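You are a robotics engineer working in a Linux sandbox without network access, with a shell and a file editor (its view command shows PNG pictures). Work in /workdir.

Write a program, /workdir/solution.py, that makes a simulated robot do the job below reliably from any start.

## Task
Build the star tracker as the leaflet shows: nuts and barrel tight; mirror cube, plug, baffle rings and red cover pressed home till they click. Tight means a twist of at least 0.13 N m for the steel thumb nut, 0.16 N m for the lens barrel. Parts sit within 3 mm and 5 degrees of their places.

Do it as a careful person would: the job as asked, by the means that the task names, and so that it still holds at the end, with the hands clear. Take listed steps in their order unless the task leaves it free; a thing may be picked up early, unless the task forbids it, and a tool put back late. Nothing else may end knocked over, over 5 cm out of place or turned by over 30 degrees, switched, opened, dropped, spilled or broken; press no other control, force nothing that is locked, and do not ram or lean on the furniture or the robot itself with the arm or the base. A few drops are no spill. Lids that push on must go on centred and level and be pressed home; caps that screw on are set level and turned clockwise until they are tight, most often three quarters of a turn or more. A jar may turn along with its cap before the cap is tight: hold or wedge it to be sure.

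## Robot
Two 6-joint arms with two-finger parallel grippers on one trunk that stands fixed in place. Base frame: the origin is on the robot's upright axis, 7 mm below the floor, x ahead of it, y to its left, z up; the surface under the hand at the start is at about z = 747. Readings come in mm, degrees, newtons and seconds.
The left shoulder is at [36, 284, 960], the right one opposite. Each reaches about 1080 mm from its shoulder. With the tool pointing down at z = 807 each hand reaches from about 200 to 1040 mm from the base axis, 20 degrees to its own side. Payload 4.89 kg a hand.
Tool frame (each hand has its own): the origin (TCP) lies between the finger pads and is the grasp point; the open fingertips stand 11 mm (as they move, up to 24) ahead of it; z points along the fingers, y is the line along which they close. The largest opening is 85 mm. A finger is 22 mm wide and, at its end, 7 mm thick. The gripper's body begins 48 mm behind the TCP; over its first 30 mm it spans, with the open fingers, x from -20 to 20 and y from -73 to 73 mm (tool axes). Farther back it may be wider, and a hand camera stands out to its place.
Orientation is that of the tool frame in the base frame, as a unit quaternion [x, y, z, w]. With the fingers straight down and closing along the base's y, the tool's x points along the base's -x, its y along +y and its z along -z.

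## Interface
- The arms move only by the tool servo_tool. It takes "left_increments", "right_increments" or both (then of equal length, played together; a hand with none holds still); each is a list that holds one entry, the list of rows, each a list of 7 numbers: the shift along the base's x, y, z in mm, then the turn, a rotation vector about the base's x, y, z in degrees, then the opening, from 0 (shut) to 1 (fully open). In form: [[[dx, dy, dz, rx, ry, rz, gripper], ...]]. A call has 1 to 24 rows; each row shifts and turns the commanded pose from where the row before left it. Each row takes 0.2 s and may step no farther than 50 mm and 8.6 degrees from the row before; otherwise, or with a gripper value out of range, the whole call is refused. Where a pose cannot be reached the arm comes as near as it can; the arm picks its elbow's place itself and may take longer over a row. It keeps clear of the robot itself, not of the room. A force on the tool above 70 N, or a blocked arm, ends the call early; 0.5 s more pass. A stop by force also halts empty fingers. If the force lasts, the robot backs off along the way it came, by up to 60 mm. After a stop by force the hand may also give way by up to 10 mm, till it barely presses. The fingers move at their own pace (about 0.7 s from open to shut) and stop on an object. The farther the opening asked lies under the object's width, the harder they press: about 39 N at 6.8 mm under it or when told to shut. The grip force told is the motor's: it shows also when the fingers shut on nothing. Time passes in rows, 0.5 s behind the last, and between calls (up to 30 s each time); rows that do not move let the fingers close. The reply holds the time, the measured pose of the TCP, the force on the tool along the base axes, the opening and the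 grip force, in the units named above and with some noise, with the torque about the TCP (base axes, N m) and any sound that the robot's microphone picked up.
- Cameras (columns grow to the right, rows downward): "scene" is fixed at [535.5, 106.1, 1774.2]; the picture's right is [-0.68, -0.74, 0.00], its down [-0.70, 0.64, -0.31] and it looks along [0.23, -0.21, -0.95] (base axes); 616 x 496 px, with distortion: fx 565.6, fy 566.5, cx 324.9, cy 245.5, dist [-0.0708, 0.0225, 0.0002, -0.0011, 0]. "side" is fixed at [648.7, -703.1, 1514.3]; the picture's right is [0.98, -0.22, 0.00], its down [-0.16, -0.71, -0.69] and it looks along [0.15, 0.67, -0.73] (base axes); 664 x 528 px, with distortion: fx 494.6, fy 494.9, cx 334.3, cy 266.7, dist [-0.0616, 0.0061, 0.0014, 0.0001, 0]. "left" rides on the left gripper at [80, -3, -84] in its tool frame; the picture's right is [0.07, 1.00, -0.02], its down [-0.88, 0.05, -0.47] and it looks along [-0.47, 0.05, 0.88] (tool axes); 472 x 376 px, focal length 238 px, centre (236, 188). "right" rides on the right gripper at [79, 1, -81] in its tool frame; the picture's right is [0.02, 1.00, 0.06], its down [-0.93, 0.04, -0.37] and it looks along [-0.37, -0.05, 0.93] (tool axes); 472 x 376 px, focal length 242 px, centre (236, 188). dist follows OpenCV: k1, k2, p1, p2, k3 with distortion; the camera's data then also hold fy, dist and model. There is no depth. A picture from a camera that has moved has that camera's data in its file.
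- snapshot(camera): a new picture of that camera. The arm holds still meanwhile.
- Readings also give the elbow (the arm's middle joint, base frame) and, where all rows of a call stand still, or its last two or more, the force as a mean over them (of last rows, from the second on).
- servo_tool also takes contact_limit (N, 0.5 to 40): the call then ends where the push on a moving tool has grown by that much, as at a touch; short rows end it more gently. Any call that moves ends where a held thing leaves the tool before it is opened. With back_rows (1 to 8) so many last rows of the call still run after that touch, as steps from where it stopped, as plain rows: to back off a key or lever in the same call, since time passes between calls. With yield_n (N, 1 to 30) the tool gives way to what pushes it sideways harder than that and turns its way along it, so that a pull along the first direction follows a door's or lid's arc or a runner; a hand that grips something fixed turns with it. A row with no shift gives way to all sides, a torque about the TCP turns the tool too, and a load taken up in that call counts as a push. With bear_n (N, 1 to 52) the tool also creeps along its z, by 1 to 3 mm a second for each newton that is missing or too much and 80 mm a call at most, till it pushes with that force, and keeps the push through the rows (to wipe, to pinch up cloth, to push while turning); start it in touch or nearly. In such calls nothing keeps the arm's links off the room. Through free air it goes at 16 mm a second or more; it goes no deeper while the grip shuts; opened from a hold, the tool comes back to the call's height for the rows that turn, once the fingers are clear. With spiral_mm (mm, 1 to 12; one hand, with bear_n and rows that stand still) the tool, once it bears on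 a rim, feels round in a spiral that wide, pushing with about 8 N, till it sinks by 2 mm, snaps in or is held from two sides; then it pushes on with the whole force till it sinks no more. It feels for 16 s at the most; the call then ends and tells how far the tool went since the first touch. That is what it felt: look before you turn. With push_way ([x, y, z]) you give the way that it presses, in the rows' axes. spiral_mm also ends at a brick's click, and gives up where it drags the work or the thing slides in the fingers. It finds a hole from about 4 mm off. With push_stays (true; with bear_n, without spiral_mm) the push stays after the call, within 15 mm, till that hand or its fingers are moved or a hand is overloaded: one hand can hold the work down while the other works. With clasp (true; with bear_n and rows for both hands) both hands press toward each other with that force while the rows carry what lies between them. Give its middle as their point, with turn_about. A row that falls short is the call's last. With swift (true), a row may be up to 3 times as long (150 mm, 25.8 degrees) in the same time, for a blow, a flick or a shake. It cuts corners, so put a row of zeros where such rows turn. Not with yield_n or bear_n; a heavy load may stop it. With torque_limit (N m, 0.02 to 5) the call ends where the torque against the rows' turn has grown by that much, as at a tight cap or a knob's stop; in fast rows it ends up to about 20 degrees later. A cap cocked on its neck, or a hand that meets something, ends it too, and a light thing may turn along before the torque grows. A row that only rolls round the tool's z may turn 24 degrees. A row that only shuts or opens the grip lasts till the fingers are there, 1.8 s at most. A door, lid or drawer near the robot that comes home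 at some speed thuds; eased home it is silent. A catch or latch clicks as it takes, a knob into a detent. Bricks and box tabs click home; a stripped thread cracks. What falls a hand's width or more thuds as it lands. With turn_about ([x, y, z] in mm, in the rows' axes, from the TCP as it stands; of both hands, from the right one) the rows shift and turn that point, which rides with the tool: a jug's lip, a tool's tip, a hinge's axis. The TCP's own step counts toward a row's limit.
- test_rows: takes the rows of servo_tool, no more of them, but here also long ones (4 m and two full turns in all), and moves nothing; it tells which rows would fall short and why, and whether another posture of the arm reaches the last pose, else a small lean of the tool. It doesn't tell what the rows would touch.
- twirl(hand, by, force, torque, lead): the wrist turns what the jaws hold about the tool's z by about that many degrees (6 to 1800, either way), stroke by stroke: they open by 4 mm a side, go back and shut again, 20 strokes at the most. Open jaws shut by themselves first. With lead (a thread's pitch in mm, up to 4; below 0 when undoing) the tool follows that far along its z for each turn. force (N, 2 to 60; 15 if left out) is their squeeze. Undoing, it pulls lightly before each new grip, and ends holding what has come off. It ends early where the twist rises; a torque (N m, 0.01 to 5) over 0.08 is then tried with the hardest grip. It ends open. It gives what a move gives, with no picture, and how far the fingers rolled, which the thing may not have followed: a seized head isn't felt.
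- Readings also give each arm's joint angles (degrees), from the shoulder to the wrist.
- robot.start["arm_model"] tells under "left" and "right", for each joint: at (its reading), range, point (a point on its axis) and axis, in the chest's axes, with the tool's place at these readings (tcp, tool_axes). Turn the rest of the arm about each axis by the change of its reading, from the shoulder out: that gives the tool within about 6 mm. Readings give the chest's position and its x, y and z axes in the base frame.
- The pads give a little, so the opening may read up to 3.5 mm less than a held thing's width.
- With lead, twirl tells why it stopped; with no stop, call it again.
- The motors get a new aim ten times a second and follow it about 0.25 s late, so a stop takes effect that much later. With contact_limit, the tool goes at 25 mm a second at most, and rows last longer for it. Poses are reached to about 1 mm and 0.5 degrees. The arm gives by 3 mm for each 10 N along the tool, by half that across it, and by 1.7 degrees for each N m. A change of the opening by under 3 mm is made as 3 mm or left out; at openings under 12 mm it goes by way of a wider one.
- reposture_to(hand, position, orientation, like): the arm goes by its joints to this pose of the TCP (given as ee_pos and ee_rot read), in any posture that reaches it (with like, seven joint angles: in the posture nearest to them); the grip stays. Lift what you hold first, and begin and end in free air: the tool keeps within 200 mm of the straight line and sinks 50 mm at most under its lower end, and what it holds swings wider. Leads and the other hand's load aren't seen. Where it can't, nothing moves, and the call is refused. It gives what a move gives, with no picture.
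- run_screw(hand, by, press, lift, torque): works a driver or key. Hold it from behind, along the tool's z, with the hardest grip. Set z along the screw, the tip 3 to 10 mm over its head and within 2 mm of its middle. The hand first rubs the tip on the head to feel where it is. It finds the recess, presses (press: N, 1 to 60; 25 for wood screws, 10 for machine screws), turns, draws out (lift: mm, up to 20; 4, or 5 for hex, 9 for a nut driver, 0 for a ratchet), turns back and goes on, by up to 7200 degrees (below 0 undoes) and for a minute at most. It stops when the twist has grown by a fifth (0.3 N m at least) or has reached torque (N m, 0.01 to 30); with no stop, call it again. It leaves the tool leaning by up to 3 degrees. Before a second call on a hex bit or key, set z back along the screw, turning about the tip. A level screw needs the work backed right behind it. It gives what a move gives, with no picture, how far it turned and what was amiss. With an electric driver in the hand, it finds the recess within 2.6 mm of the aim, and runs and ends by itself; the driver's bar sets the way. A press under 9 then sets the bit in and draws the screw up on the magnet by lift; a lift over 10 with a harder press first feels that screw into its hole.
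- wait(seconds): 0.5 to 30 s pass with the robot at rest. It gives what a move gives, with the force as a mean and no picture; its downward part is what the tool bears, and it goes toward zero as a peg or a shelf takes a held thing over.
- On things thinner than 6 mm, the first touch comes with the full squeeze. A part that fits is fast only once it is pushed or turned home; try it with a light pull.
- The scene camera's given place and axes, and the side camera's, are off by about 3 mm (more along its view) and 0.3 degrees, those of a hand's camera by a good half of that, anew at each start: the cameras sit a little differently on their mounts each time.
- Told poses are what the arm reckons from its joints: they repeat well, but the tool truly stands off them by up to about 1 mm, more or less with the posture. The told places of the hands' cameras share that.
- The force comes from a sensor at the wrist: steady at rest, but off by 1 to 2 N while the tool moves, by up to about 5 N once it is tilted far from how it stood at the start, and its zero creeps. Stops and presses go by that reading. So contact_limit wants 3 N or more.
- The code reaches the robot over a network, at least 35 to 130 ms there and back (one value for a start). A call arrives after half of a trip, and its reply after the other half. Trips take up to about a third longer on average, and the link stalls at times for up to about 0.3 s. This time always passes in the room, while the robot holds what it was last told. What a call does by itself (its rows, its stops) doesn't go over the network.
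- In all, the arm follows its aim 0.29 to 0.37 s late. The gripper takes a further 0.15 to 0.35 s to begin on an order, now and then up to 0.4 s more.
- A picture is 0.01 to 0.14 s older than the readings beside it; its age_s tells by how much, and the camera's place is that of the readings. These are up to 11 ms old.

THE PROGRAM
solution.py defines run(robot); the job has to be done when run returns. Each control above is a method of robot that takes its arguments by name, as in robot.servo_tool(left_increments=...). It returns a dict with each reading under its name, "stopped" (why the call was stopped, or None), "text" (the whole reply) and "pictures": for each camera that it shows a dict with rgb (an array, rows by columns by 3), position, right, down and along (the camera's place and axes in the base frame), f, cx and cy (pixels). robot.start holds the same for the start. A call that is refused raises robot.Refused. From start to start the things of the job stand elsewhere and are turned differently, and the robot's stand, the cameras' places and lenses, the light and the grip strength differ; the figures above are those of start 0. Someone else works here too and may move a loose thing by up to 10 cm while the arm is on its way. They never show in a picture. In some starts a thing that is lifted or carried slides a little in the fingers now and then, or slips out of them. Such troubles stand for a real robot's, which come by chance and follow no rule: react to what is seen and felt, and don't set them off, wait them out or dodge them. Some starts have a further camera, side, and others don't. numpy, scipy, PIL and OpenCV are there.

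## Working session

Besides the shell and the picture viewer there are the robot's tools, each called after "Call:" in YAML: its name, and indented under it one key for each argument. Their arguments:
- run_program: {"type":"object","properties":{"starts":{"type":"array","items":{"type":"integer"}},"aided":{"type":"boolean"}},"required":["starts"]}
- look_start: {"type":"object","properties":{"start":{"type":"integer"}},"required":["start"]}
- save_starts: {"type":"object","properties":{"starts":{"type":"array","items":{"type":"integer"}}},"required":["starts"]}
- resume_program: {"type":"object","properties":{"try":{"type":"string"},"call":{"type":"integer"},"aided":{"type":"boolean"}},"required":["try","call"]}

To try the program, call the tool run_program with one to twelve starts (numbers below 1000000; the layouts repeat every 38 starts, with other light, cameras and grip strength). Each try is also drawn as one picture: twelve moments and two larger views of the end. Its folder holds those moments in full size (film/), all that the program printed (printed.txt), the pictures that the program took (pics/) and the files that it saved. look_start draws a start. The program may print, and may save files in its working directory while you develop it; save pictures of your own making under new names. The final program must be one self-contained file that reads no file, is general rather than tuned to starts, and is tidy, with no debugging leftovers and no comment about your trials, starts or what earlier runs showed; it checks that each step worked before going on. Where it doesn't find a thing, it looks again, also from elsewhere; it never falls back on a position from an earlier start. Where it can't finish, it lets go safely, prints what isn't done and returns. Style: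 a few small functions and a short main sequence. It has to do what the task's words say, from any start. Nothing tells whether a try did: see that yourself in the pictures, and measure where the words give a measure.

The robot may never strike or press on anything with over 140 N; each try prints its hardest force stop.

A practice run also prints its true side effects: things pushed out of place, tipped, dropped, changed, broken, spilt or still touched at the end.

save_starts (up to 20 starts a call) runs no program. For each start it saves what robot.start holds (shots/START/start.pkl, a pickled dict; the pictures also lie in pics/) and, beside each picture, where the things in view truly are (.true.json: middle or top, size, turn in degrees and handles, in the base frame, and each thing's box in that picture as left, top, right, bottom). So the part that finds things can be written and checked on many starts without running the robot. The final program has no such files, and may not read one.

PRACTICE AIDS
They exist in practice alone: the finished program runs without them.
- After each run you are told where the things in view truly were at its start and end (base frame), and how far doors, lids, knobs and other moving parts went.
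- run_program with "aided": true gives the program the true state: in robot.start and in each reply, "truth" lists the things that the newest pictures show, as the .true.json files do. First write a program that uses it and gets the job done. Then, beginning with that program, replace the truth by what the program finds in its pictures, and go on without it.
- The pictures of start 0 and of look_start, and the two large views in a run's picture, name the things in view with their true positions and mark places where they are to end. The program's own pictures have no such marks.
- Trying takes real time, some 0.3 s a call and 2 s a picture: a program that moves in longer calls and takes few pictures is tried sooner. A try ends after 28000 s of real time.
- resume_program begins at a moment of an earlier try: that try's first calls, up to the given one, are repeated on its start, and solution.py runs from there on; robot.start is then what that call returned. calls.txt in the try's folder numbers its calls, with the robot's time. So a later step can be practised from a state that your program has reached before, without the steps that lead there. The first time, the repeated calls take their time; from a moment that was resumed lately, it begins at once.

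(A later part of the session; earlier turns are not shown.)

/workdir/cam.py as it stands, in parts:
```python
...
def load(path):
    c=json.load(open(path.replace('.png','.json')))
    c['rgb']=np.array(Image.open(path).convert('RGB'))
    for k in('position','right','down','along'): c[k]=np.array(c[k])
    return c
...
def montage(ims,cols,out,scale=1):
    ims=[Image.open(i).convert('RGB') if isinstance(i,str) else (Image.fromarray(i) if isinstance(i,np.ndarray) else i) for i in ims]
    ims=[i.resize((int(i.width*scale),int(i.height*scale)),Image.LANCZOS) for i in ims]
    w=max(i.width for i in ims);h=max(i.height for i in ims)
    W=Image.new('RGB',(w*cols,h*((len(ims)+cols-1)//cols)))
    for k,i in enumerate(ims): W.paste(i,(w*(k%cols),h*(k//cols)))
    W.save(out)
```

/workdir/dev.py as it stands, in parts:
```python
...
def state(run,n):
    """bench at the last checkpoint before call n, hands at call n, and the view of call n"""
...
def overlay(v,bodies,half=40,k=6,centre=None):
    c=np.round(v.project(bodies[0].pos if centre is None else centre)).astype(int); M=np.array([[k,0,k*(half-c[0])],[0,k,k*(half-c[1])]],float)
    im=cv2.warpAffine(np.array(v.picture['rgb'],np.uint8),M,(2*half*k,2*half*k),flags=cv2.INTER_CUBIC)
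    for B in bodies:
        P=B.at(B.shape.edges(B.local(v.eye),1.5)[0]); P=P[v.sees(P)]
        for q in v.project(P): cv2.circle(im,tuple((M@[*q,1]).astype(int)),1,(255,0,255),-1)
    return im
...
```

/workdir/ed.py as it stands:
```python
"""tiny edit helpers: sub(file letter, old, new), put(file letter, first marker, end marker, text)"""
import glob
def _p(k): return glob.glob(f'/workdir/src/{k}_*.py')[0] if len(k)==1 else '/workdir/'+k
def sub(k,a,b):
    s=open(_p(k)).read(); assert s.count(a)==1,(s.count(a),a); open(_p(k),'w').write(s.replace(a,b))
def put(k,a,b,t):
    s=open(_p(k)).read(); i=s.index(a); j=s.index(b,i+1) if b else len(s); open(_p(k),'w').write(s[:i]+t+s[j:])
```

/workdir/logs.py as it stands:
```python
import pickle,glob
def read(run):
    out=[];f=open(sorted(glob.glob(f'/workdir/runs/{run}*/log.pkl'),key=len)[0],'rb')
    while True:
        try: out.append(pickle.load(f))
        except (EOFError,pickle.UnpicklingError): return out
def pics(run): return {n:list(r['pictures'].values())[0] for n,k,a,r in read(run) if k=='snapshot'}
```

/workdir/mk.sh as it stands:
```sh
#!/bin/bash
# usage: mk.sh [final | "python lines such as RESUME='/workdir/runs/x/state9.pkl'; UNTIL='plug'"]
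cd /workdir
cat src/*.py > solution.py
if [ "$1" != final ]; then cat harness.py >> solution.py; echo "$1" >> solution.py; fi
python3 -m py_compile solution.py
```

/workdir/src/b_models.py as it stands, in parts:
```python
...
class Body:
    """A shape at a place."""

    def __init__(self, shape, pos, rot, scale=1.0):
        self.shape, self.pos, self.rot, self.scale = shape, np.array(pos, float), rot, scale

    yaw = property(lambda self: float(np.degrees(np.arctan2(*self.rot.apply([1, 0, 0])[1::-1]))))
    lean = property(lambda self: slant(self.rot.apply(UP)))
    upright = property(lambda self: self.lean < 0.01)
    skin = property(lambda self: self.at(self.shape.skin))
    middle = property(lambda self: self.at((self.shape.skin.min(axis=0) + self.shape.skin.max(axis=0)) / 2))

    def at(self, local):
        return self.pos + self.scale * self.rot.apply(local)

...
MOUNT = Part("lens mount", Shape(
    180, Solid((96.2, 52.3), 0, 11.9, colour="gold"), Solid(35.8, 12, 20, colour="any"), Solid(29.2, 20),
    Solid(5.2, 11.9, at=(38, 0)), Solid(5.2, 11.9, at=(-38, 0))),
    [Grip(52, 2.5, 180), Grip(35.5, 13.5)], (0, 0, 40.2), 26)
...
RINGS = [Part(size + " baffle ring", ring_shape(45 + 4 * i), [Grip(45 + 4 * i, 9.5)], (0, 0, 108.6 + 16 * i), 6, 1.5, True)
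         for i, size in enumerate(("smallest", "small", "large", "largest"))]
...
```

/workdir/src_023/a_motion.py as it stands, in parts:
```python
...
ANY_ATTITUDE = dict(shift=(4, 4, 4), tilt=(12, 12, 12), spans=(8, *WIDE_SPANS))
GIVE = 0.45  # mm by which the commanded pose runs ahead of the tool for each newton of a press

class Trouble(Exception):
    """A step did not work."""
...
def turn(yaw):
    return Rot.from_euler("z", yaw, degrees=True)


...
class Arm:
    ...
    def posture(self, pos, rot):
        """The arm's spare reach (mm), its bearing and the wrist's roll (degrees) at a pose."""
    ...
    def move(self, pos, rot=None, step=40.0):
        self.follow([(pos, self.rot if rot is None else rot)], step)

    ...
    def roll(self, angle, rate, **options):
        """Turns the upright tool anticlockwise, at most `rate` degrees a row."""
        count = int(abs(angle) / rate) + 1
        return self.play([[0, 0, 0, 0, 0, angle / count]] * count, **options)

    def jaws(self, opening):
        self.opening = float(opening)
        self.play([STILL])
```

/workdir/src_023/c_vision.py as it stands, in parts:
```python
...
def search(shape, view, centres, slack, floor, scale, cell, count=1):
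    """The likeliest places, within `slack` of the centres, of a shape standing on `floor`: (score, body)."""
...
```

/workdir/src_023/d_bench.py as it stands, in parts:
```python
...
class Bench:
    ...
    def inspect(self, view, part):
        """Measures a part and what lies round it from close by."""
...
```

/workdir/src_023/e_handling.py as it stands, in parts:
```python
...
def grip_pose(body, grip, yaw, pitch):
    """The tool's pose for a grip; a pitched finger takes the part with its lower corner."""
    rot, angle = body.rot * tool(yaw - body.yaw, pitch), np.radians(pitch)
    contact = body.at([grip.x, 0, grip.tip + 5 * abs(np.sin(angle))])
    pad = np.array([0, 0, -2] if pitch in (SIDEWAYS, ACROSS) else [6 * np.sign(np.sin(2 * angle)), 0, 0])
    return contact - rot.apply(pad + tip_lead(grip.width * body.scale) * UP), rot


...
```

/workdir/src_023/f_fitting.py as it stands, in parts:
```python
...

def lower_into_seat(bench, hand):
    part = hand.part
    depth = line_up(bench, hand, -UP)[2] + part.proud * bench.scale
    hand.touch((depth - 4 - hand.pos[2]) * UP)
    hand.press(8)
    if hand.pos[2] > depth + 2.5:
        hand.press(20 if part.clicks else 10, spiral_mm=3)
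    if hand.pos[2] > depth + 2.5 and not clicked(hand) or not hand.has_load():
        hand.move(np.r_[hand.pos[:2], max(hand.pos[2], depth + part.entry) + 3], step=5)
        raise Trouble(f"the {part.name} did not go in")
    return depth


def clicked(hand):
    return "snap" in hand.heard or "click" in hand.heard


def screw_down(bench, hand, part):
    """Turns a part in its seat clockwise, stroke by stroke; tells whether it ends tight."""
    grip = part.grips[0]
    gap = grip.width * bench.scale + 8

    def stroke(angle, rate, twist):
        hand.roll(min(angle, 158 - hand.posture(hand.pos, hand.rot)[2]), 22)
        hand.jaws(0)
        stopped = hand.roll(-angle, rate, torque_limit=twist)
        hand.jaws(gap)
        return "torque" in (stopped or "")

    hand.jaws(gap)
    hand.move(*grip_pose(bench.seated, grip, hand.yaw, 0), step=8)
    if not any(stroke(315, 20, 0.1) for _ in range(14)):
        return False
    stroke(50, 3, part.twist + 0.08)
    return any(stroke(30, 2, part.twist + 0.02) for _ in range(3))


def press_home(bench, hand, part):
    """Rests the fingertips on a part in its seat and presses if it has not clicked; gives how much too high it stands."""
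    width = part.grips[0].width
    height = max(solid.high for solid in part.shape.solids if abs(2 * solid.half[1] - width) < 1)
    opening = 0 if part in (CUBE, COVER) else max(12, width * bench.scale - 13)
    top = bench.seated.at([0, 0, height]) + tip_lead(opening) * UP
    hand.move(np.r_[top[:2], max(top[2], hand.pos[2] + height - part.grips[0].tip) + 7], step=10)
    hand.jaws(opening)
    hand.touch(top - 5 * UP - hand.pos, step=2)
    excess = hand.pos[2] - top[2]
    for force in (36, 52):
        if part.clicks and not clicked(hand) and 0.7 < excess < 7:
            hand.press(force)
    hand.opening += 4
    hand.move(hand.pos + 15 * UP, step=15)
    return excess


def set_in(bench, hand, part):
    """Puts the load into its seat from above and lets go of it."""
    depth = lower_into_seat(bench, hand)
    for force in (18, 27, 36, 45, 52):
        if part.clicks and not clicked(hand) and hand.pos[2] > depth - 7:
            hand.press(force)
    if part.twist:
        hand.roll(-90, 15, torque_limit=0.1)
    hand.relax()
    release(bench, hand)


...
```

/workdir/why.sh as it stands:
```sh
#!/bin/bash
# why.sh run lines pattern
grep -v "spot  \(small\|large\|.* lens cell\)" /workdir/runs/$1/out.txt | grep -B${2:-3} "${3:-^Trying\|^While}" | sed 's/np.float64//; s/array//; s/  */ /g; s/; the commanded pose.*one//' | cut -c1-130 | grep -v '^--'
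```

```bash
cd /workdir; cat > /tmp/t.py <<'EOF'
from logs import read
for n,k,a,r in read('023_start114'):
    if k=='servo_tool' and r['stopped'] and 'contact' not in r['stopped'] and 'torque' not in r['stopped'] and 'touch' not in r['stopped']: print(n,{x:y for x,y in a.items() if 'incr' not in x},r['stopped'][:200])
EOF
python3 /tmp/t.py | head -5; ./why.sh 023_start117 8; ./why.sh 023_start120 3;  ./why.sh 023_start124 3; ./why.sh 023_start128 4 "askew"
```

```text
15 {'contact_limit': 4.0} stopped in row 7 (right hand): the force on the tool changed by as much as was asked; the commanded pose now lies on the row's line, as far along as the tool got
22 {'contact_limit': 4.0} stopped in row 8 (right hand): the force on the tool changed by as much as was asked; the commanded pose now lies on the row's line, as far along as the tool got
54 {'contact_limit': 4.0} stopped in row 4 (left hand): the force on the tool changed by as much as was asked; the commanded pose now lies on the row's line, as far along as the tool got
56 {'bear_n': 10, 'push_way': [-0.0, -0.0, -1.0], 'spiral_mm': 3} stopped in row 6 (left hand): it sank and bears again, or is held from two sides; the commanded pose is now the measured one
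60 {'contact_limit': 4.0} stopped in row 6 (left hand): the force on the tool changed by as much as was asked; the commanded pose now lies on the row's line, as far along as the tool got
[418 819s] plan_grasp large baffle ring -> right c0.0 [ 777.2 -347.7 769.2] [0. 0. 0.] o12 True 
[420 823s] plan_grasp large baffle ring -> right c0.0 [ 777.3 -348.1 769.2] [0. 0. 0.] o12 True 
[424 830s] seize large baffle ring [ 777.3 -348.1 739.3]/-0.2 right c0.0 [ 777.3 -348.1 769.2] [0. 0. 0.] o12 True -> r[ 777.3 -34
[427 835s] best check_load [747.2 -36.1 892.6]/0.2/L1 d [ 0. -0. -2.2] [ 0. 1.2 -0. ] sup 0.69
[427 835s] best check_load [747.2 -36. 892.9]/0.2/L1 d [-0. 0.1 -1.9] [-0. -1. 0.] sup 0.83
[430 840s] line_up r[746.6 -35.9 902.9]w48.9 [-0. -0. -1.] -> [745.7 -35.5 894.5] 
[432 843s] press r[745.5 -35.3 900.6]w48.9 8 -> [-1.9 -0.6 7.3] [0.01, 0.01, 0.03]
[433 860s] press r[745. -34. 898.5]w48.9 20 {'spiral_mm': 3} -> [-3.8 -4.3 9.7] [-0.15, 0.09, 0.09]
Trying again: the large baffle ring did not go in
[62 158s] plan_grasp lens mount -> left c3.4 [948. 333.1 774.9] [ 0. 0. -96.] o12 True 
[64 162s] spot lens mount [948. 333.1 751.5] 15 -> 0.89 [947.6 333.8 751.5]/84.7 
[64 162s] plan_grasp lens mount -> left c3.3 [947.6 333.8 774.9] [ 0. 0. -95.3] o12 True 
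Trying again: the fingers met something beside the lens mount
[272 557s] ===== green lens cell 15:24:51 cpu 37
[272 557s] plan_grasp green lens cell -> right c0.7 [791.5 -57.2 784.5] [ 0. 0. 60.] o12 True 
[274 561s] plan_grasp green lens cell -> right c0.3 [791.6 -57.7 784.5] [ 0. 0. 60.] o12 True 
Trying again: the fingers missed the green lens cell
[487 963s] plan_grasp red cover -> right c0.4 [ 881. -238.8 766.5] [ 0. 0. -60.] o12 True 
[491 969s] seize red cover [ 881. -238.8 739.2]/-60.3 right c0.4 [ 881. -238.8 766.5] [ 0. 0. -60.] o12 True -> r[ 881.8 -237.8 76
[494 975s] best check_load [715.9 -85.1 930.2]/-20.7/L2 d [0.2 0.4 2.1] [-0.9 -2.5 0. ] sup 0.49
[494 975s] best check_load [715.9 -85.1 929.3]/-20.8/L5 d [0.2 0.4 1.1] [-2.2 -5.6 -0. ] sup 0.65
Trying again: the red cover sits askew in the fingers
```

```bash
cd /workdir && cat > stops.py <<'EOF'
import sys,glob
from logs import read
for d in sorted(glob.glob(f'runs/{sys.argv[1]}*')):
  for n,k,a,r in read(d[5:]):
    if k=='servo_tool' and r['stopped'] and not any(w in r['stopped'] for w in('as much as was asked','torque','it sank','held thing left')): print(d[5:],n,{x:y for x,y in a.items() if 'incr' not in x and x!='push_way'},r['stopped'][11:130])
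EOF
python3 stops.py 023 | head -30; grep -A6 "large baffle ring did not" runs/023_start117/out.txt | cut -c1-140;  grep -A2 "beside the lens mount" runs/023_start120/out.txt | cut -c1-140; grep -A2 "missed the green" runs/023_start124/out.txt | cut -c1-140; cat calls.py
```

```text
023_start114 383 {'bear_n': 45} row 3 (right hand): the force on the tool passed its limit at 75 N (the readings are from after the stop); the commande
Trying again: the large baffle ring did not go in
[439 870s] set_down  r[ 699.2 -143.3  797.2]w60.9 [ 699.6 -144.   735. ] 0  ->  
[447 886s] examine  large baffle ring [ 699.6 -144.   735. ]  -> 0.94 [ 699.8 -143.5  735. ]/0.0 
[447 886s] plan_grasp  large baffle ring  -> right c0.7 [ 699.8 -143.5  764.9] [0. 0. 0.] o12 True 
[449 902s] spot  large baffle ring  [ 699.8 -143.5  735. ] 15  -> 0.85 [ 699.6 -143.5  735. ]/0.0 
[449 902s] spot  largest baffle ring  [ 699.8 -143.5  735. ] 15  -> 0.55 [ 701.6 -143.5  735. ]/-0.0 
[449 902s] plan_grasp  large baffle ring  -> right c0.1 [ 699.6 -143.5  764.9] [0. 0. 0.] o12 True 
Trying again: the fingers met something beside the lens mount
[79 191s] examine  lens mount [947.6 333.8 751.5]  -> 0.77 [947.6 333.9 751.5]/84.7 
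[79 191s] plan_grasp  lens mount  -> left c14.7 [947.6 333.9 787.5] [0. 0. 0.] o12 False 
Trying again: the fingers missed the green lens cell
[289 585s] examine  green lens cell [791.6 -57.7 754.3]  -> 0.82 [861.3 -74.3 754.3]/-0.2 
[289 585s] plan_grasp  green lens cell  -> right c0.8 [861.3 -74.3 784.5] [  0.   0. -75.] o12 True 
"""calls.py run first last"""
import sys,numpy as np
from logs import read
np.set_printoptions(precision=1,suppress=True,linewidth=170)
L=read(sys.argv[1]); last={}
for n,k,a,r in L:
    h='right' if 'right_increments' in a and 'left_increments' not in a or a.get('hand')=='right' else 'left'
    if h+'_ee_pos' in r:
        p=np.array(r[h+'_ee_pos'])
        if int(sys.argv[2])<=n<=int(sys.argv[3]):
            rows=np.array(a.get(h+'_increments',[[[0]*7]])[0])
            print(n,r['clock'],h[0],k[:5],len(rows),'cmd',rows[:,:6].sum(0),'err',p-last.get(h,p)-rows[:,:3].sum(0),'at',p,'F',r[h+'_ft_force'],'Tz',r[h+'_ft_torque'][2],'w',r[h+'_grip_width'],*[f'{x[:4]}={y}' for x,y in a.items() if 'incre' not in x and x!='push_way'],(r['stopped'] or '')[:60],r.get('heard',''))
        for g in('left','right'): last[g]=np.array(r[g+'_ee_pos'])
    elif int(sys.argv[2])<=n<=int(sys.argv[3]): print(n,k,r.get('heard',''))
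```

```bash
cd /workdir && python3 calls.py 023_start114 378 386 | cut -c1-200; python3 calls.py 023_start117 431 435 | cut -c1-200; python3 calls.py 023_start120 66 69 | cut -c1-200; cat > /tmp/t.py <<'EOF'
exec(open('dev.py').read())
ims=[]
b,h,v=state('023_start120',64); b.inspect(v,MOUNT); ims.append(overlay(v,[b.bodies[MOUNT.name]]+b.trays,half=120,k=2))
b,h,v=state('023_start117',427); ims.append(overlay(v,[Body(RINGS[2].shape,[747.2,-36,892.9-28],turn(0),b.scale)][:0],half=120,k=2,centre=np.array([747.2,-36,880])))
montage(ims,3,'v/b.png',1)
EOF
python3 /tmp/t.py
```

```text
378 748.5 r servo 4 cmd [  0.    0.  -11.4  -0.    0.   -0. ] err [-0.5  0.   7.2] at [736.4 -31.  885.7] F [-0.6, 0.5, 0.2] Tz 0.01 w 42.1 cont=4.0 stopped in row 3 (right hand): the force on the too
379 750.3 r servo 6 cmd [0. 0. 0. 0. 0. 0.] err [-0.5  0.5 -0.9] at [735.9 -30.5 884.8] F [-3.0, 0.2, 7.7] Tz -0.01 w 42.1 bear=8  
380 752.2 r servo 6 cmd [0. 0. 0. 0. 0. 0.] err [-0.5  0.2 -0.9] at [735.4 -30.3 883.9] F [-5.9, -0.7, 18.8] Tz -0.02 w 42.1 bear=18  
381 754.0 r servo 6 cmd [0. 0. 0. 0. 0. 0.] err [ 0.9  0.  -3.7] at [736.3 -30.3 880.2] F [-7.0, -1.6, 24.3] Tz -0.01 w 42.1 bear=27  
382 755.9 r servo 6 cmd [0. 0. 0. 0. 0. 0.] err [ 0.1  0.  -0.9] at [736.4 -30.3 879.3] F [-9.4, -4.2, 36.6] Tz -0.02 w 42.1 bear=36  
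383 756.9 r servo 6 cmd [0. 0. 0. 0. 0. 0.] err [ 0.9 -0.3 -3.7] at [737.3 -30.6 875.6] F [0.6, 0.2, 3.4] Tz 0.0 w 42.1 bear=45 stopped in row 3 (right hand): the force on the tool passed  
384 758.8 r servo 6 cmd [0. 0. 0. 0. 0. 0.] err [ 0.  -0.1 -0.7] at [737.3 -30.7 874.9] F [-11.7, -6.0, 51.0] Tz 0.05 w 42.1 bear=52  
385 759.6 r servo 1 cmd [ 0.   0.  23.4  0.   0.   0. ] err [  0.8   0.  -22.6] at [738.1 -30.7 875.7] F [-0.3, -1.2, 8.0] Tz 0.0 w 42.1  
386 761.3 r servo 1 cmd [0. 0. 0. 0. 0. 0.] err [0.1 0.  0.3] at [738.2 -30.7 876. ] F [-0.6, -0.2, -0.5] Tz 0.0 w 50.3  
431 841.3 r servo 4 cmd [  0.   0. -11.   0.   0.  -0.] err [-1.   0.4  9.3] at [745.6 -35.5 901.2] F [-0.8, 0.3, 0.7] Tz 0.0 w 48.9 cont=4.0 stopped in row 3 (right hand): the force on the tool chang
432 843.2 r servo 6 cmd [0. 0. 0. 0. 0. 0.] err [-0.1  0.2 -0.6] at [745.5 -35.3 900.6] F [-1.9, -0.6, 7.3] Tz 0.03 w 48.9 bear=8  
433 860.1 r servo 6 cmd [0. 0. 0. 0. 0. 0.] err [-0.5  1.3 -2.1] at [745.  -34.  898.5] F [-3.8, -4.3, 9.7] Tz 0.09 w 48.9 bear=20 spir=3  
434 861.2 r servo 2 cmd [ 0.   0.   6.4 -0.   0.  -0. ] err [-0.1  1.  -5. ] at [744.9 -33.  899.9] F [0.3, -1.6, -1.2] Tz -0.02 w 48.9  
435 862.1 r servo 1 cmd [0. 0. 0. 0. 0. 0.] err [ 0.  -0.1  0. ] at [744.9 -33.1 899.9] F [0.1, -1.6, -1.6] Tz -0.01 w 48.9  
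66 165.3 l servo 1 cmd [  0.4   0.2 -13.   -0.3  -0.1   0.4] err [ 1.1 -0.6 -0. ] at [948.7 333.2 800.7] F [0.1, 0.1, 0.7] Tz 0.02 w 62.5  
67 167.6 l servo 7 cmd [ -1.1   0.6 -25.8  -0.   -0.   -0. ] err [-0.5  0.4  3.8] at [947.1 334.2 778.7] F [0.4, 0.2, 1.9] Tz 0.01 w 62.5 cont=5 stopped in row 7 (left hand): the force on the tool cha
68 168.6 l servo 1 cmd [0. 0. 0. 0. 0. 0.] err [-0.8 -0.1  0. ] at [946.3 334.1 778.7] F [0.0, -0.1, 0.4] Tz 0.02 w 62.5  
69 169.8 l servo 1 cmd [0. 0. 0. 0. 0. 0.] err [0.6 0.  0. ] at [946.9 334.1 778.7] F [0.0, -0.1, 0.1] Tz 0.01 w 70.3  
```

View /workdir/v/b.png

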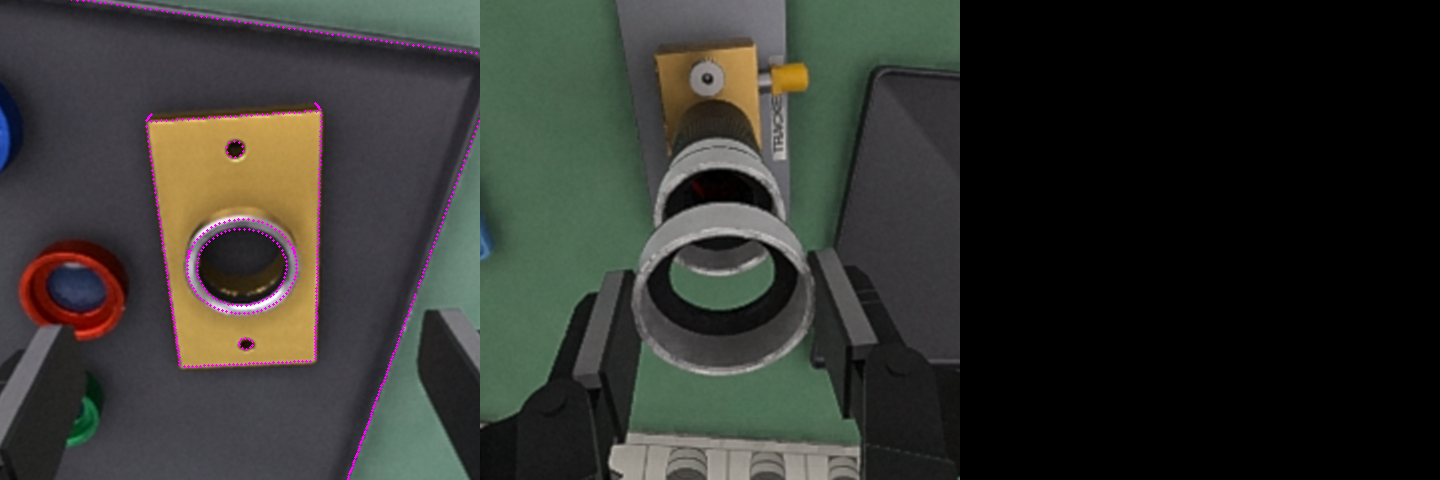

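```bash
cd /workdir && python3 calls.py 023_start114 387 392 | cut -c1-200; cat > /tmp/t.py <<'EOF'
import glob,re,collections
C=collections.Counter()
for f in sorted(glob.glob('runs/01[5-9]_*/out.txt')+glob.glob('runs/02*_*/out.txt')):
    for blk in open(f).read().split('=====')[1:]:
        name=re.match(r' (.*?) \d\d:',blk)[1]
        if not re.search('ring|cube|cover',name) or 'Trying' in blk: continue
        pre=blk.split('HEARD')[0]; F=re.findall(r'\] press [lr]\[.*?\]w([\d.]+) (\d+)',blk)
        seq=tuple(int(x[1]) for x in F if x[1] not in('8',)); C[(name.split()[-1],seq,'HEARD' in blk)]+=1
for k in sorted(C): print(k,C[k])
EOF
python3 /tmp/t.py
```

```text
387 762.5 r servo 3 cmd [-0.4 -0.1 24.7  0.  -0.  -0. ] err [-0.3  0.5 -5.2] at [737.5 -30.3 895.5] F [0.7, 0.4, -0.5] Tz -0.01 w 50.3  
388 763.8 r servo 1 cmd [0. 0. 0. 0. 0. 0.] err [-0.1  0.   0. ] at [737.4 -30.3 895.5] F [0.2, -0.3, -0.4] Tz 0.01 w 28.5  
389 764.9 r servo 4 cmd [ 0.4 -0.5 -6.8  0.  -0.  -0. ] err [-0.5  0.7  5.8] at [737.3 -30.1 894.5] F [0.8, -0.3, 1.1] Tz 0.01 w 28.5 cont=4.0 stopped in row 3 (right hand): the force on the tool chan
390 766.8 r servo 6 cmd [0. 0. 0. 0. 0. 0.] err [ 0.1  0.4 -1.9] at [737.4 -29.7 892.6] F [-6.7, -0.1, 35.5] Tz 0.01 w 30.0 bear=36  snap
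391 768.0 r servo 3 cmd [ 0.   0.  31.2  0.   0.  -0. ] err [ -0.3  -1.  -19.5] at [737.1 -30.7 904.3] F [0.5, 0.8, -1.1] Tz 0.01 w 32.8  
392 771.9 r servo 16 cmd [  36.3 -305.9  -79.3    0.6    0.5    8.1] err [0.1 0.3 1.4] at [ 773.5 -336.3  826.4] F [0.7, 0.1, -0.3] Tz 0.01 w 85.0  
('cover', (18,), True) 26
('cover', (18, 27), True) 18
('cube', (), False) 1
('cube', (), True) 1
('cube', (18,), True) 10
('cube', (18, 27), True) 14
('cube', (18, 27, 36), True) 3
('cube', (20,), True) 9
('cube', (20, 18, 27), True) 9
('cube', (20, 18, 27, 36), True) 1
('ring', (), True) 1
('ring', (18,), True) 8
('ring', (18, 27), True) 46
('ring', (18, 27, 36), False) 1
('ring', (18, 27, 36), True) 58
('ring', (18, 27, 36, 36), True) 2
('ring', (18, 27, 36, 45), True) 16
('ring', (18, 27, 36, 45, 36), True) 1
('ring', (18, 27, 36, 45, 52, 36), True) 2
('ring', (20,), True) 13
('ring', (20, 18, 27), True) 6
('ring', (20, 18, 27, 36), True) 8
('ring', (20, 18, 27, 36, 45), True) 1
```

```bash
cd /workdir && cat > /tmp/t.py <<'EOF'
import glob,re,collections
for f in sorted(glob.glob('runs/01[5-9]_*/out.txt')+glob.glob('runs/02*_*/out.txt')):
    for blk in open(f).read().split('=====')[1:]:
        name=re.match(r' (.*?) \d\d:',blk)[1]
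        if not re.search('ring|cube|cover',name) or 'Trying' in blk: continue
        if 'HEARD' not in blk: print(f,'\n'.join(l[:120] for l in blk.split('\n')[-7:]))
EOF
python3 /tmp/t.py
```

```text
runs/015_start24/out.txt  mirror cube 10:23:46 cpu 2

runs/023_start115/out.txt [471 909s] line_up  r[752.4  -6.5 923.9]w50.5 [-0. -0. -1.]  -> [751.5  -6.3 914.7] 
[473 912s] press r[751.5  -6.6 918.2]w50.5 8  ->  [-3.1 -1.1  6.5] [0.12, 0.01, 0.04]
[474 914s] press r[750.9  -6.7 917.2]w50.5 18  ->  [-7.  -1.3 18.8] [0.08, 0.12, 0.03]
[475 916s] press r[751.8  -6.5 913.1]w50.5 27  ->  [-5.3 -1.9 25.6] [0.03, 0.04, -0.03]
[476 918s] press r[752.6  -6.3 902.6]w50.5 36  ->  [-1.5 -0.8 17.7] [-0.03, 0.07, 0.01]
[482 925s] press_home  r[752.7  -7.5 943.8]w41.2 large baffle ring  -> 0.39 
[482 925s] 
```

```bash
cd /workdir && python3 calls.py 023_start115 472 482 | cut -c1-170; sed -n '/===== largest/,$p' runs/023_start115/out.txt | grep "press\|HEARD\|====" | cut -c1-120; for f in runs/023*/out.txt; do echo -n "$(grep -c snap $f) "; done; echo; grep -h "press_home.*ring" runs/02[0-3]*/out.txt runs/017*/out.txt | awk '{print $NF}' | sort -n | awk '{a[NR]=$1} END {for(i=0;i<=10;i++) printf "%s ", a[int(1+(NR-1)*i/10)]}'
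```

```text
472 910.4 r servo 4 cmd [  0.    0.  -11.7  -0.   -0.    0. ] err [-0.1 -0.4  7. ] at [752.3  -6.9 919.2] F [-0.6, 0.1, 0.5] Tz 0.01 w 50.5 cont=4.0 stopped in row 4 (rig
473 912.2 r servo 6 cmd [0. 0. 0. 0. 0. 0.] err [-0.8  0.3 -1. ] at [751.5  -6.6 918.2] F [-3.1, -1.1, 6.5] Tz 0.04 w 50.5 bear=8  
474 914.0 r servo 6 cmd [0. 0. 0. 0. 0. 0.] err [-0.6 -0.1 -1. ] at [750.9  -6.7 917.2] F [-7.0, -1.3, 18.8] Tz 0.03 w 50.5 bear=18  
475 915.9 r servo 6 cmd [0. 0. 0. 0. 0. 0.] err [ 0.9  0.2 -4.1] at [751.8  -6.5 913.1] F [-5.3, -1.9, 25.6] Tz -0.03 w 50.5 bear=27  
476 917.7 r servo 6 cmd [0. 0. 0. 0. 0. 0.] err [  0.8   0.2 -10.5] at [752.6  -6.3 902.6] F [-1.5, -0.8, 17.7] Tz 0.01 w 50.5 bear=36  
477 918.5 r servo 1 cmd [ 0.   0.  16.2  0.   0.   0. ] err [-0.3 -0.3 -9.7] at [752.3  -6.6 909.1] F [-0.7, 0.2, -1.1] Tz 0.0 w 50.5  
478 919.8 r servo 1 cmd [0. 0. 0. 0. 0. 0.] err [0.  0.  0.2] at [752.3  -6.6 909.3] F [-0.6, 0.2, -1.2] Tz 0.0 w 59.2  
479 921.0 r servo 3 cmd [ 0.3 -0.1 25.9  0.   0.   0. ] err [-0.3  0.3 -0.2] at [752.3  -6.4 935. ] F [-0.6, 0.3, -0.7] Tz -0.01 w 59.2  
480 922.2 r servo 1 cmd [0. 0. 0. 0. 0. 0.] err [0. 0. 0.] at [752.3  -6.4 935. ] F [-0.6, 0.1, -0.5] Tz -0.01 w 37.2  
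481 924.0 r servo 6 cmd [  0.3  -0.3 -11.8   0.    0.    0. ] err [-0.1 -0.9  5.4] at [752.5  -7.6 928.6] F [-0.3, -0.2, 0.8] Tz 0.01 w 37.2 cont=4.0 stopped in row 6 (ri
482 925.1 r servo 2 cmd [ 0.  0. 15.  0.  0.  0.] err [0.2 0.1 0.2] at [752.7  -7.5 943.8] F [-0.1, 0.4, -0.3] Tz 0.0 w 41.2  
[482 925s] ===== largest baffle ring 15:32:54 cpu 55
[496 948s] press r[751.7  -6.9 933.1]w54.5 8  ->  [-0.3  0.2  8.1] [-0.09, 0.02, 0.01]
[497 950s] press r[751.4  -6.8 932.5]w54.5 18  ->  [ 0.2  0.2 17.3] [-0.12, 0.0, 0.0]
[498 952s] press r[751.6  -6.4 927.6]w54.5 27  ->  [-1.6 -0.4 23.6] [-0.12, -0.13, 0.01]
[499 954s] HEARD snap, snap
[499 954s] press r[751.3  -6.3 924.4]w54.5 36  ->  [-4.1 -2.1 36.5] [-0.21, 0.04, 0.05]
[505 961s] press_home  r[752.1  -6.5 957.3]w45.2 largest baffle ring  -> -0.93 
[505 961s] ===== red cover 15:33:48 cpu 57
[530 1002s] press r[751.9  -6.5 943.4]w54.5 8  ->  [-0.5  0.1  8. ] [-0.04, 0.02, 0.01]
[531 1004s] HEARD snap
[531 1004s] press r[751.7  -6.4 942.6]w54.5 18  ->  [-2.3 -0.7 18.5] [-0.14, 0.09, 0.01]
[537 1013s] press_home  r[751.5  -6.3 968.4]w4.0 red cover  -> 0.06 
[537 1013s] ===== park 15:34:38 cpu 59
7 6 7 7 7 7 7 7 7 7 7 7 
-1.61 -0.90 -0.56 -0.46 -0.32 -0.19 -0.07 -0.02 0.31 0.70 2.69 
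```

```bash
cd /workdir && cat > /tmp/e.py <<'EOF'
from ed import *
sub('f','''        raise Trouble(f"the {part.name} did not go in")
    return depth
''','''        raise Trouble(f"the {part.name} did not go in")
''')
sub('f','''    depth = lower_into_seat(bench, hand)
    for force in (18, 27, 36, 45, 52):
        if part.clicks and not clicked(hand) and hand.pos[2] > depth - 7:
''','''    lower_into_seat(bench, hand)
    sliding = hand.pos[2] - 3
    for force in (18, 27, 36, 45):
        if part.clicks and not clicked(hand) and hand.pos[2] > sliding:
''')
sub('f','''    for force in (36, 52):
        if part.clicks and not clicked(hand) and 0.7 < excess < 7:''','''    for force in (27, 36, 45, 52):
        if part.clicks and not clicked(hand) and -2.5 < excess < 7:''')
EOF
PYTHONPATH=. python3 /tmp/e.py; grep -h "HEARD" runs/02*/out.txt | sed 's/.*HEARD//' | sort | uniq -c; grep -h " roll " runs/023*/out.txt | sed 's/.*(\(-\?[0-9.]*\), .*/\1/' | sort -n | uniq -c | tr '\n' ' ' | sed 's/  */ /g'
```

```text
      1  pop
    182  snap
      1  snap, snap
 3 -0.28 1 -0.27 7 -0.26 5 -0.25 2 -0.24 1 -0.23 1 -0.22 2 -0.2 6 -0.19 4 -0.18 5 -0.17 10 -0.16 11 -0.15 6 -0.14 10 -0.13 3 -0.12 13 -0.11 5 -0.1 5 -0.09 2 -0.08 1 -0.07 2 -0.06 3 -0.05 
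```

```bash
cd /workdir && ls v | head -50 | tr '\n' ' '; ls runs | head -12 | tr '\n' ' '; ls runs/001*/pics runs/002*/pics | tr '\n' ' '; grep -A14 "===== far" runs/023_start116/out.txt | grep roll; grep "roll" runs/023_start116/out.txt | cut -c1-220 | sed 's/stopped in row//; s/the commanded.*got//'
```

```text
a.png b.png b0.png b1.png c.png d.png 003_start0 004_start0 005_start1 006_start1 007_start1 008_start1 009_start1 010_start1 011_start0 012_start0 012_start18 012_start5 [129 295s] roll l[ 736.4 -120.6  821.8]w17.6 -315 20 {'torque_limit': 0.1} -> stopped in row 11 (left hand): the torque grew by the amount asked; the commanded pose is now the measured one (-0.07, -32.9)
[133 303s] roll l[ 736.4 -120.7  821.9]w17.6 -50 3 {'torque_limit': 0.21000000000000002} -> stopped in row 6 (left hand): the torque grew by the amount asked; the commanded pose is now the measured one (-0.16, 2.7)
[137 308s] roll l[ 736.5 -120.6  822. ]w17.1 -30 2 {'torque_limit': 0.15} -> stopped in row 2 (left hand): the torque grew by the amount asked; the commanded pose is now the measured one (-0.16, 32.8)
[129 295s] roll l[ 736.4 -120.6  821.8]w17.6 -315 20 {'torque_limit': 0.1} ->  11 (left hand): the torque grew by the amount asked; the commanded pose is now the measured one (-0.07, -32.9)
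[133 303s] roll l[ 736.4 -120.7  821.9]w17.6 -50 3 {'torque_limit': 0.21000000000000002} ->  6 (left hand): the torque grew by the amount asked; the commanded pose is now the measured one (-0.16, 2.7)
[137 308s] roll l[ 736.5 -120.6  822. ]w17.1 -30 2 {'torque_limit': 0.15} ->  2 (left hand): the torque grew by the amount asked; the commanded pose is now the measured one (-0.16, 32.8)
[191 430s] roll l[ 661.2 -120.3  821. ]w17.6 -315 20 {'torque_limit': 0.1} ->  13 (left hand): the torque grew by the amount asked; the commanded pose is now the measured one (-0.1, -46.9)
[195 437s] roll l[ 661.2 -120.5  821.2]w17.6 -50 3 {'torque_limit': 0.21000000000000002} ->  6 (left hand): the torque grew by the amount asked; the commanded pose is now the measured one (-0.19, -8.2)
[199 442s] roll l[ 661.2 -120.6  821.3]w17.6 -30 2 {'torque_limit': 0.15} ->  3 (left hand): the torque grew by the amount asked; the commanded pose is now the measured one (-0.15, 21.4)
[360 741s] roll r[ 698.6 -120.6  849.8]w44.0 -315 20 {'torque_limit': 0.1} ->  14 (right hand): the torque grew by the amount asked; the commanded pose is now the measured one (-0.15, 82.2)
[364 748s] roll r[ 698.6 -120.5  849.9]w44.5 -50 3 {'torque_limit': 0.24} ->  4 (right hand): the torque grew by the amount asked; the commanded pose is now the measured one (-0.26, 39.0)
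[368 754s] roll r[ 698.6 -120.5  850. ]w44.5 -30 2 {'torque_limit': 0.18} ->  3 (right hand): the torque grew by the amount asked; the commanded pose is now the measured one (-0.26, 9.2)ls: cannot access 'runs/001*/pics': No such file or directory
ls: cannot access 'runs/002*/pics': No such file or directory
```

```bash
cd /workdir && cat > tq.py <<'EOF'
import sys,glob,numpy as np
from logs import read
R={'nut':[],'barrel':[]}
for d in sorted(sum((glob.glob(f'runs/{p}*') for p in sys.argv[1:]),[])):
  L=read(d[5:]); cur=None
  for i,(n,k,a,r) in enumerate(L):
    t=a.get('torque_limit',0)
    if t>0.11:
        h='left' if 'left_increments' in a else 'right'; T=lambda j:L[j][3][h+'_ft_torque'][2]; J=lambda j:L[j][3][h+'_joint angles'][-1]
        if t>0.2: cur=[d[5:]]; R['nut' if t<0.22 else 'barrel'].append(cur)
        cur.append((round(T(i+1)-T(i),2),round(T(i+1)-T(i-1),2),round(abs(J(i)-J(i-1))),'torque' in (r['stopped'] or '')))
for k,v in R.items():
    v.sort(key=lambda c:max(x[0] for x in c[1:])); print(k,len(v),[max(x[0] for x in c[1:]) for c in v[::6]])
    for c in v[:8]: print(c)
EOF
python3 tq.py 017 022 023; ls runs/003*/pics runs/004*/pics | tr '\n' ' '
```

```text
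nut 62 [0.13, 0.15, 0.16, 0.16, 0.17, 0.17, 0.17, 0.18, 0.18, 0.19, 0.2]
['017_start65', (0.11, 0.0, 12, True), (0.13, -0.02, 8, True)]
['023_start115', (0.13, 0.02, 2, True), (0.13, -0.02, 0, True)]
['023_start115', (0.14, -0.03, 12, True), (0.11, 0.04, 9, True)]
['023_start122', (0.13, 0.01, 20, True), (0.14, -0.01, 11, True)]
['017_start39', (0.15, 0.0, 2, True), (0.12, 0.02, 0, True)]
['017_start39', (0.15, -0.1, 2, True), (0.12, -0.01, 0, True)]
['022_start41', (0.15, -0.03, 10, True), (0.14, 0.01, 1, True)]
['023_start114', (0.15, 0.01, 19, True), (0.08, 0.03, 16, True)]
barrel 30 [0.25, 0.26, 0.26, 0.27, 0.28]
['017_start64', (0.25, -0.01, 6, True), (0.25, -0.02, 1, True)]
['022_start41', (0.23, 0.03, 10, True), (0.25, 0.0, 1, True)]
['023_start115', (0.15, 0.0, 7, True), (0.25, -0.01, 1, True)]
['023_start119', (0.25, 0.01, 9, True), (0.25, 0.01, 1, True)]
['017_start55', (0.26, 0.0, 7, True), (0.26, 0.0, 1, True)]
['017_start58', (0.26, 0.01, 11, True), (0.26, 0.01, 1, True)]
['017_start63', (0.24, 0.0, 10, True), (0.26, 0.01, 1, True)]
['022_start40', (0.26, 0.01, 9, True), (0.25, -0.01, 1, True)]
runs/003_start0/pics: 000_left.json 000_left.png 000_right.json 000_right.png 000_scene.json 000_scene.png 000_side.json 000_side.png 002_left.json 002_left.png 004_left.json 004_left.png 007_left.json 007_left.png 009_left.json 009_left.png 011_left.json 011_left.png 015_left.json 015_left.png 017_left.json 017_left.png 019_left.json 019_left.png 025_right.json 025_right.png 027_right.json 027_right.png 029_right.json 029_right.png 033_right.json 033_right.png 036_right.json 036_right.png 039_right.json 039_right.png 041_right.json 041_right.png 043_right.json 043_right.png 045_right.json 045_right.png 048_right.json 048_right.png  runs/004_start0/pics: 000_left.json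 000_left.png 000_right.json 000_right.png 000_scene.json 000_scene.png 000_side.json 000_side.png 003_left.json 003_left.png 006_left.json 006_left.png 008_left.json 008_left.png 013_right.json 013_right.png 015_right.json 015_right.png 019_right.json 019_right.png 033_right.json 033_right.png 035_right.json 035_right.png 037_right.json 037_right.png 039_right.json 039_right.png 042_right.json 042_right.png 
```

```bash
cd /workdir && cat > /tmp/e.py <<'EOF'
from ed import *
put('f','def screw_down(','def press_home(','''def stroke(hand, angle, rate, limit):
    """Grips, turns clockwise and lets go; gives whether the twist rose to the limit, and the twist borne at rest."""
    gap = hand.opening
    hand.roll(min(angle, 158 - hand.posture(hand.pos, hand.rot)[2]), 22)
    hand.jaws(0)
    stopped = hand.roll(-angle, rate, torque_limit=limit)
    wound = hand.twist
    hand.jaws(gap)
    return "torque" in (stopped or ""), hand.twist - wound


def screw_down(bench, hand, part):
    """Runs a part down its thread quickly, then tightens it slowly; tells whether it ends tight."""
    grip = part.grips[0]
    hand.jaws(grip.width * bench.scale + 8)
    hand.move(*grip_pose(bench.seated, grip, hand.yaw, 0), step=8)
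    if not any(stroke(hand, 315, 20, SNUG)[0] for _ in range(14)):
        return False
    stroke(hand, 50, 3, TIGHT)
    return (any(stroke(hand, 30, 2, TIGHT)[1] > part.twist + 0.025 for _ in range(3))
            or stroke(hand, 30, 2, part.twist + 0.02)[0])


''')
sub('a','GIVE = 0.45','SNUG, TIGHT = 0.1, 0.21  # twists in N m at which the quick and the slow strokes end\nGIVE = 0.45')
sub('a','''    yaw = property(''','''    twist = property(lambda self: self.reply[self.name + "_ft_torque"][2])
    yaw = property(''')
sub('tq.py',"if t>0.2: cur=[d[5:]]; R['nut' if t<0.22 else 'barrel'].append(cur)","if len(a[h+'_increments'][0])==17: cur=[d[5:]]; R['nut' if r[h+'_grip_width']<30 else 'barrel'].append(cur)")
EOF
PYTHONPATH=. python3 /tmp/e.py; ./mk.sh ""; rm -rf src_024; cp -r src src_024; python3 - <<'EOF'
import json,glob
for f in sorted(glob.glob('/workdir/runs/00[345]*/pics/*.json')):
    c=json.load(open(f)); 
    if c.get('along',[0,0,-1])[2]>-0.8 and 'side' not in f: print(f[14:],[round(x) for x in c['position']])
EOF
```

```text
003_start0/pics/019_left.json [870, 124, 882]
003_start0/pics/033_right.json [872, -220, 901]
003_start0/pics/036_right.json [882, -146, 1024]
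003_start0/pics/039_right.json [884, -143, 1023]
003_start0/pics/041_right.json [886, -140, 1021]
003_start0/pics/043_right.json [888, -122, 1011]
003_start0/pics/045_right.json [903, -108, 983]
003_start0/pics/048_right.json [965, -180, 903]
004_start0/pics/003_left.json [974, 147, 957]
004_start0/pics/006_left.json [966, 93, 956]
004_start0/pics/008_left.json [936, 15, 958]
004_start0/pics/013_right.json [993, -208, 957]
004_start0/pics/015_right.json [979, -136, 959]
005_start1/pics/010_left.json [727, 74, 931]
005_start1/pics/025_left.json [643, -33, 925]
005_start1/pics/045_left.json [652, 184, 865]
005_start1/pics/060_left.json [674, 282, 865]
005_start1/pics/075_left.json [744, 270, 864]
005_start1/pics/090_left.json [788, 143, 862]
005_start1/pics/105_left.json [830, 234, 867]
005_start1/pics/117_right.json [725, 79, 935]
005_start1/pics/130_right.json [639, -38, 927]
005_start1/pics/149_right.json [604, -219, 895]
005_start1/pics/163_right.json [502, -358, 895]
005_start1/pics/176_right.json [678, -241, 895]
```

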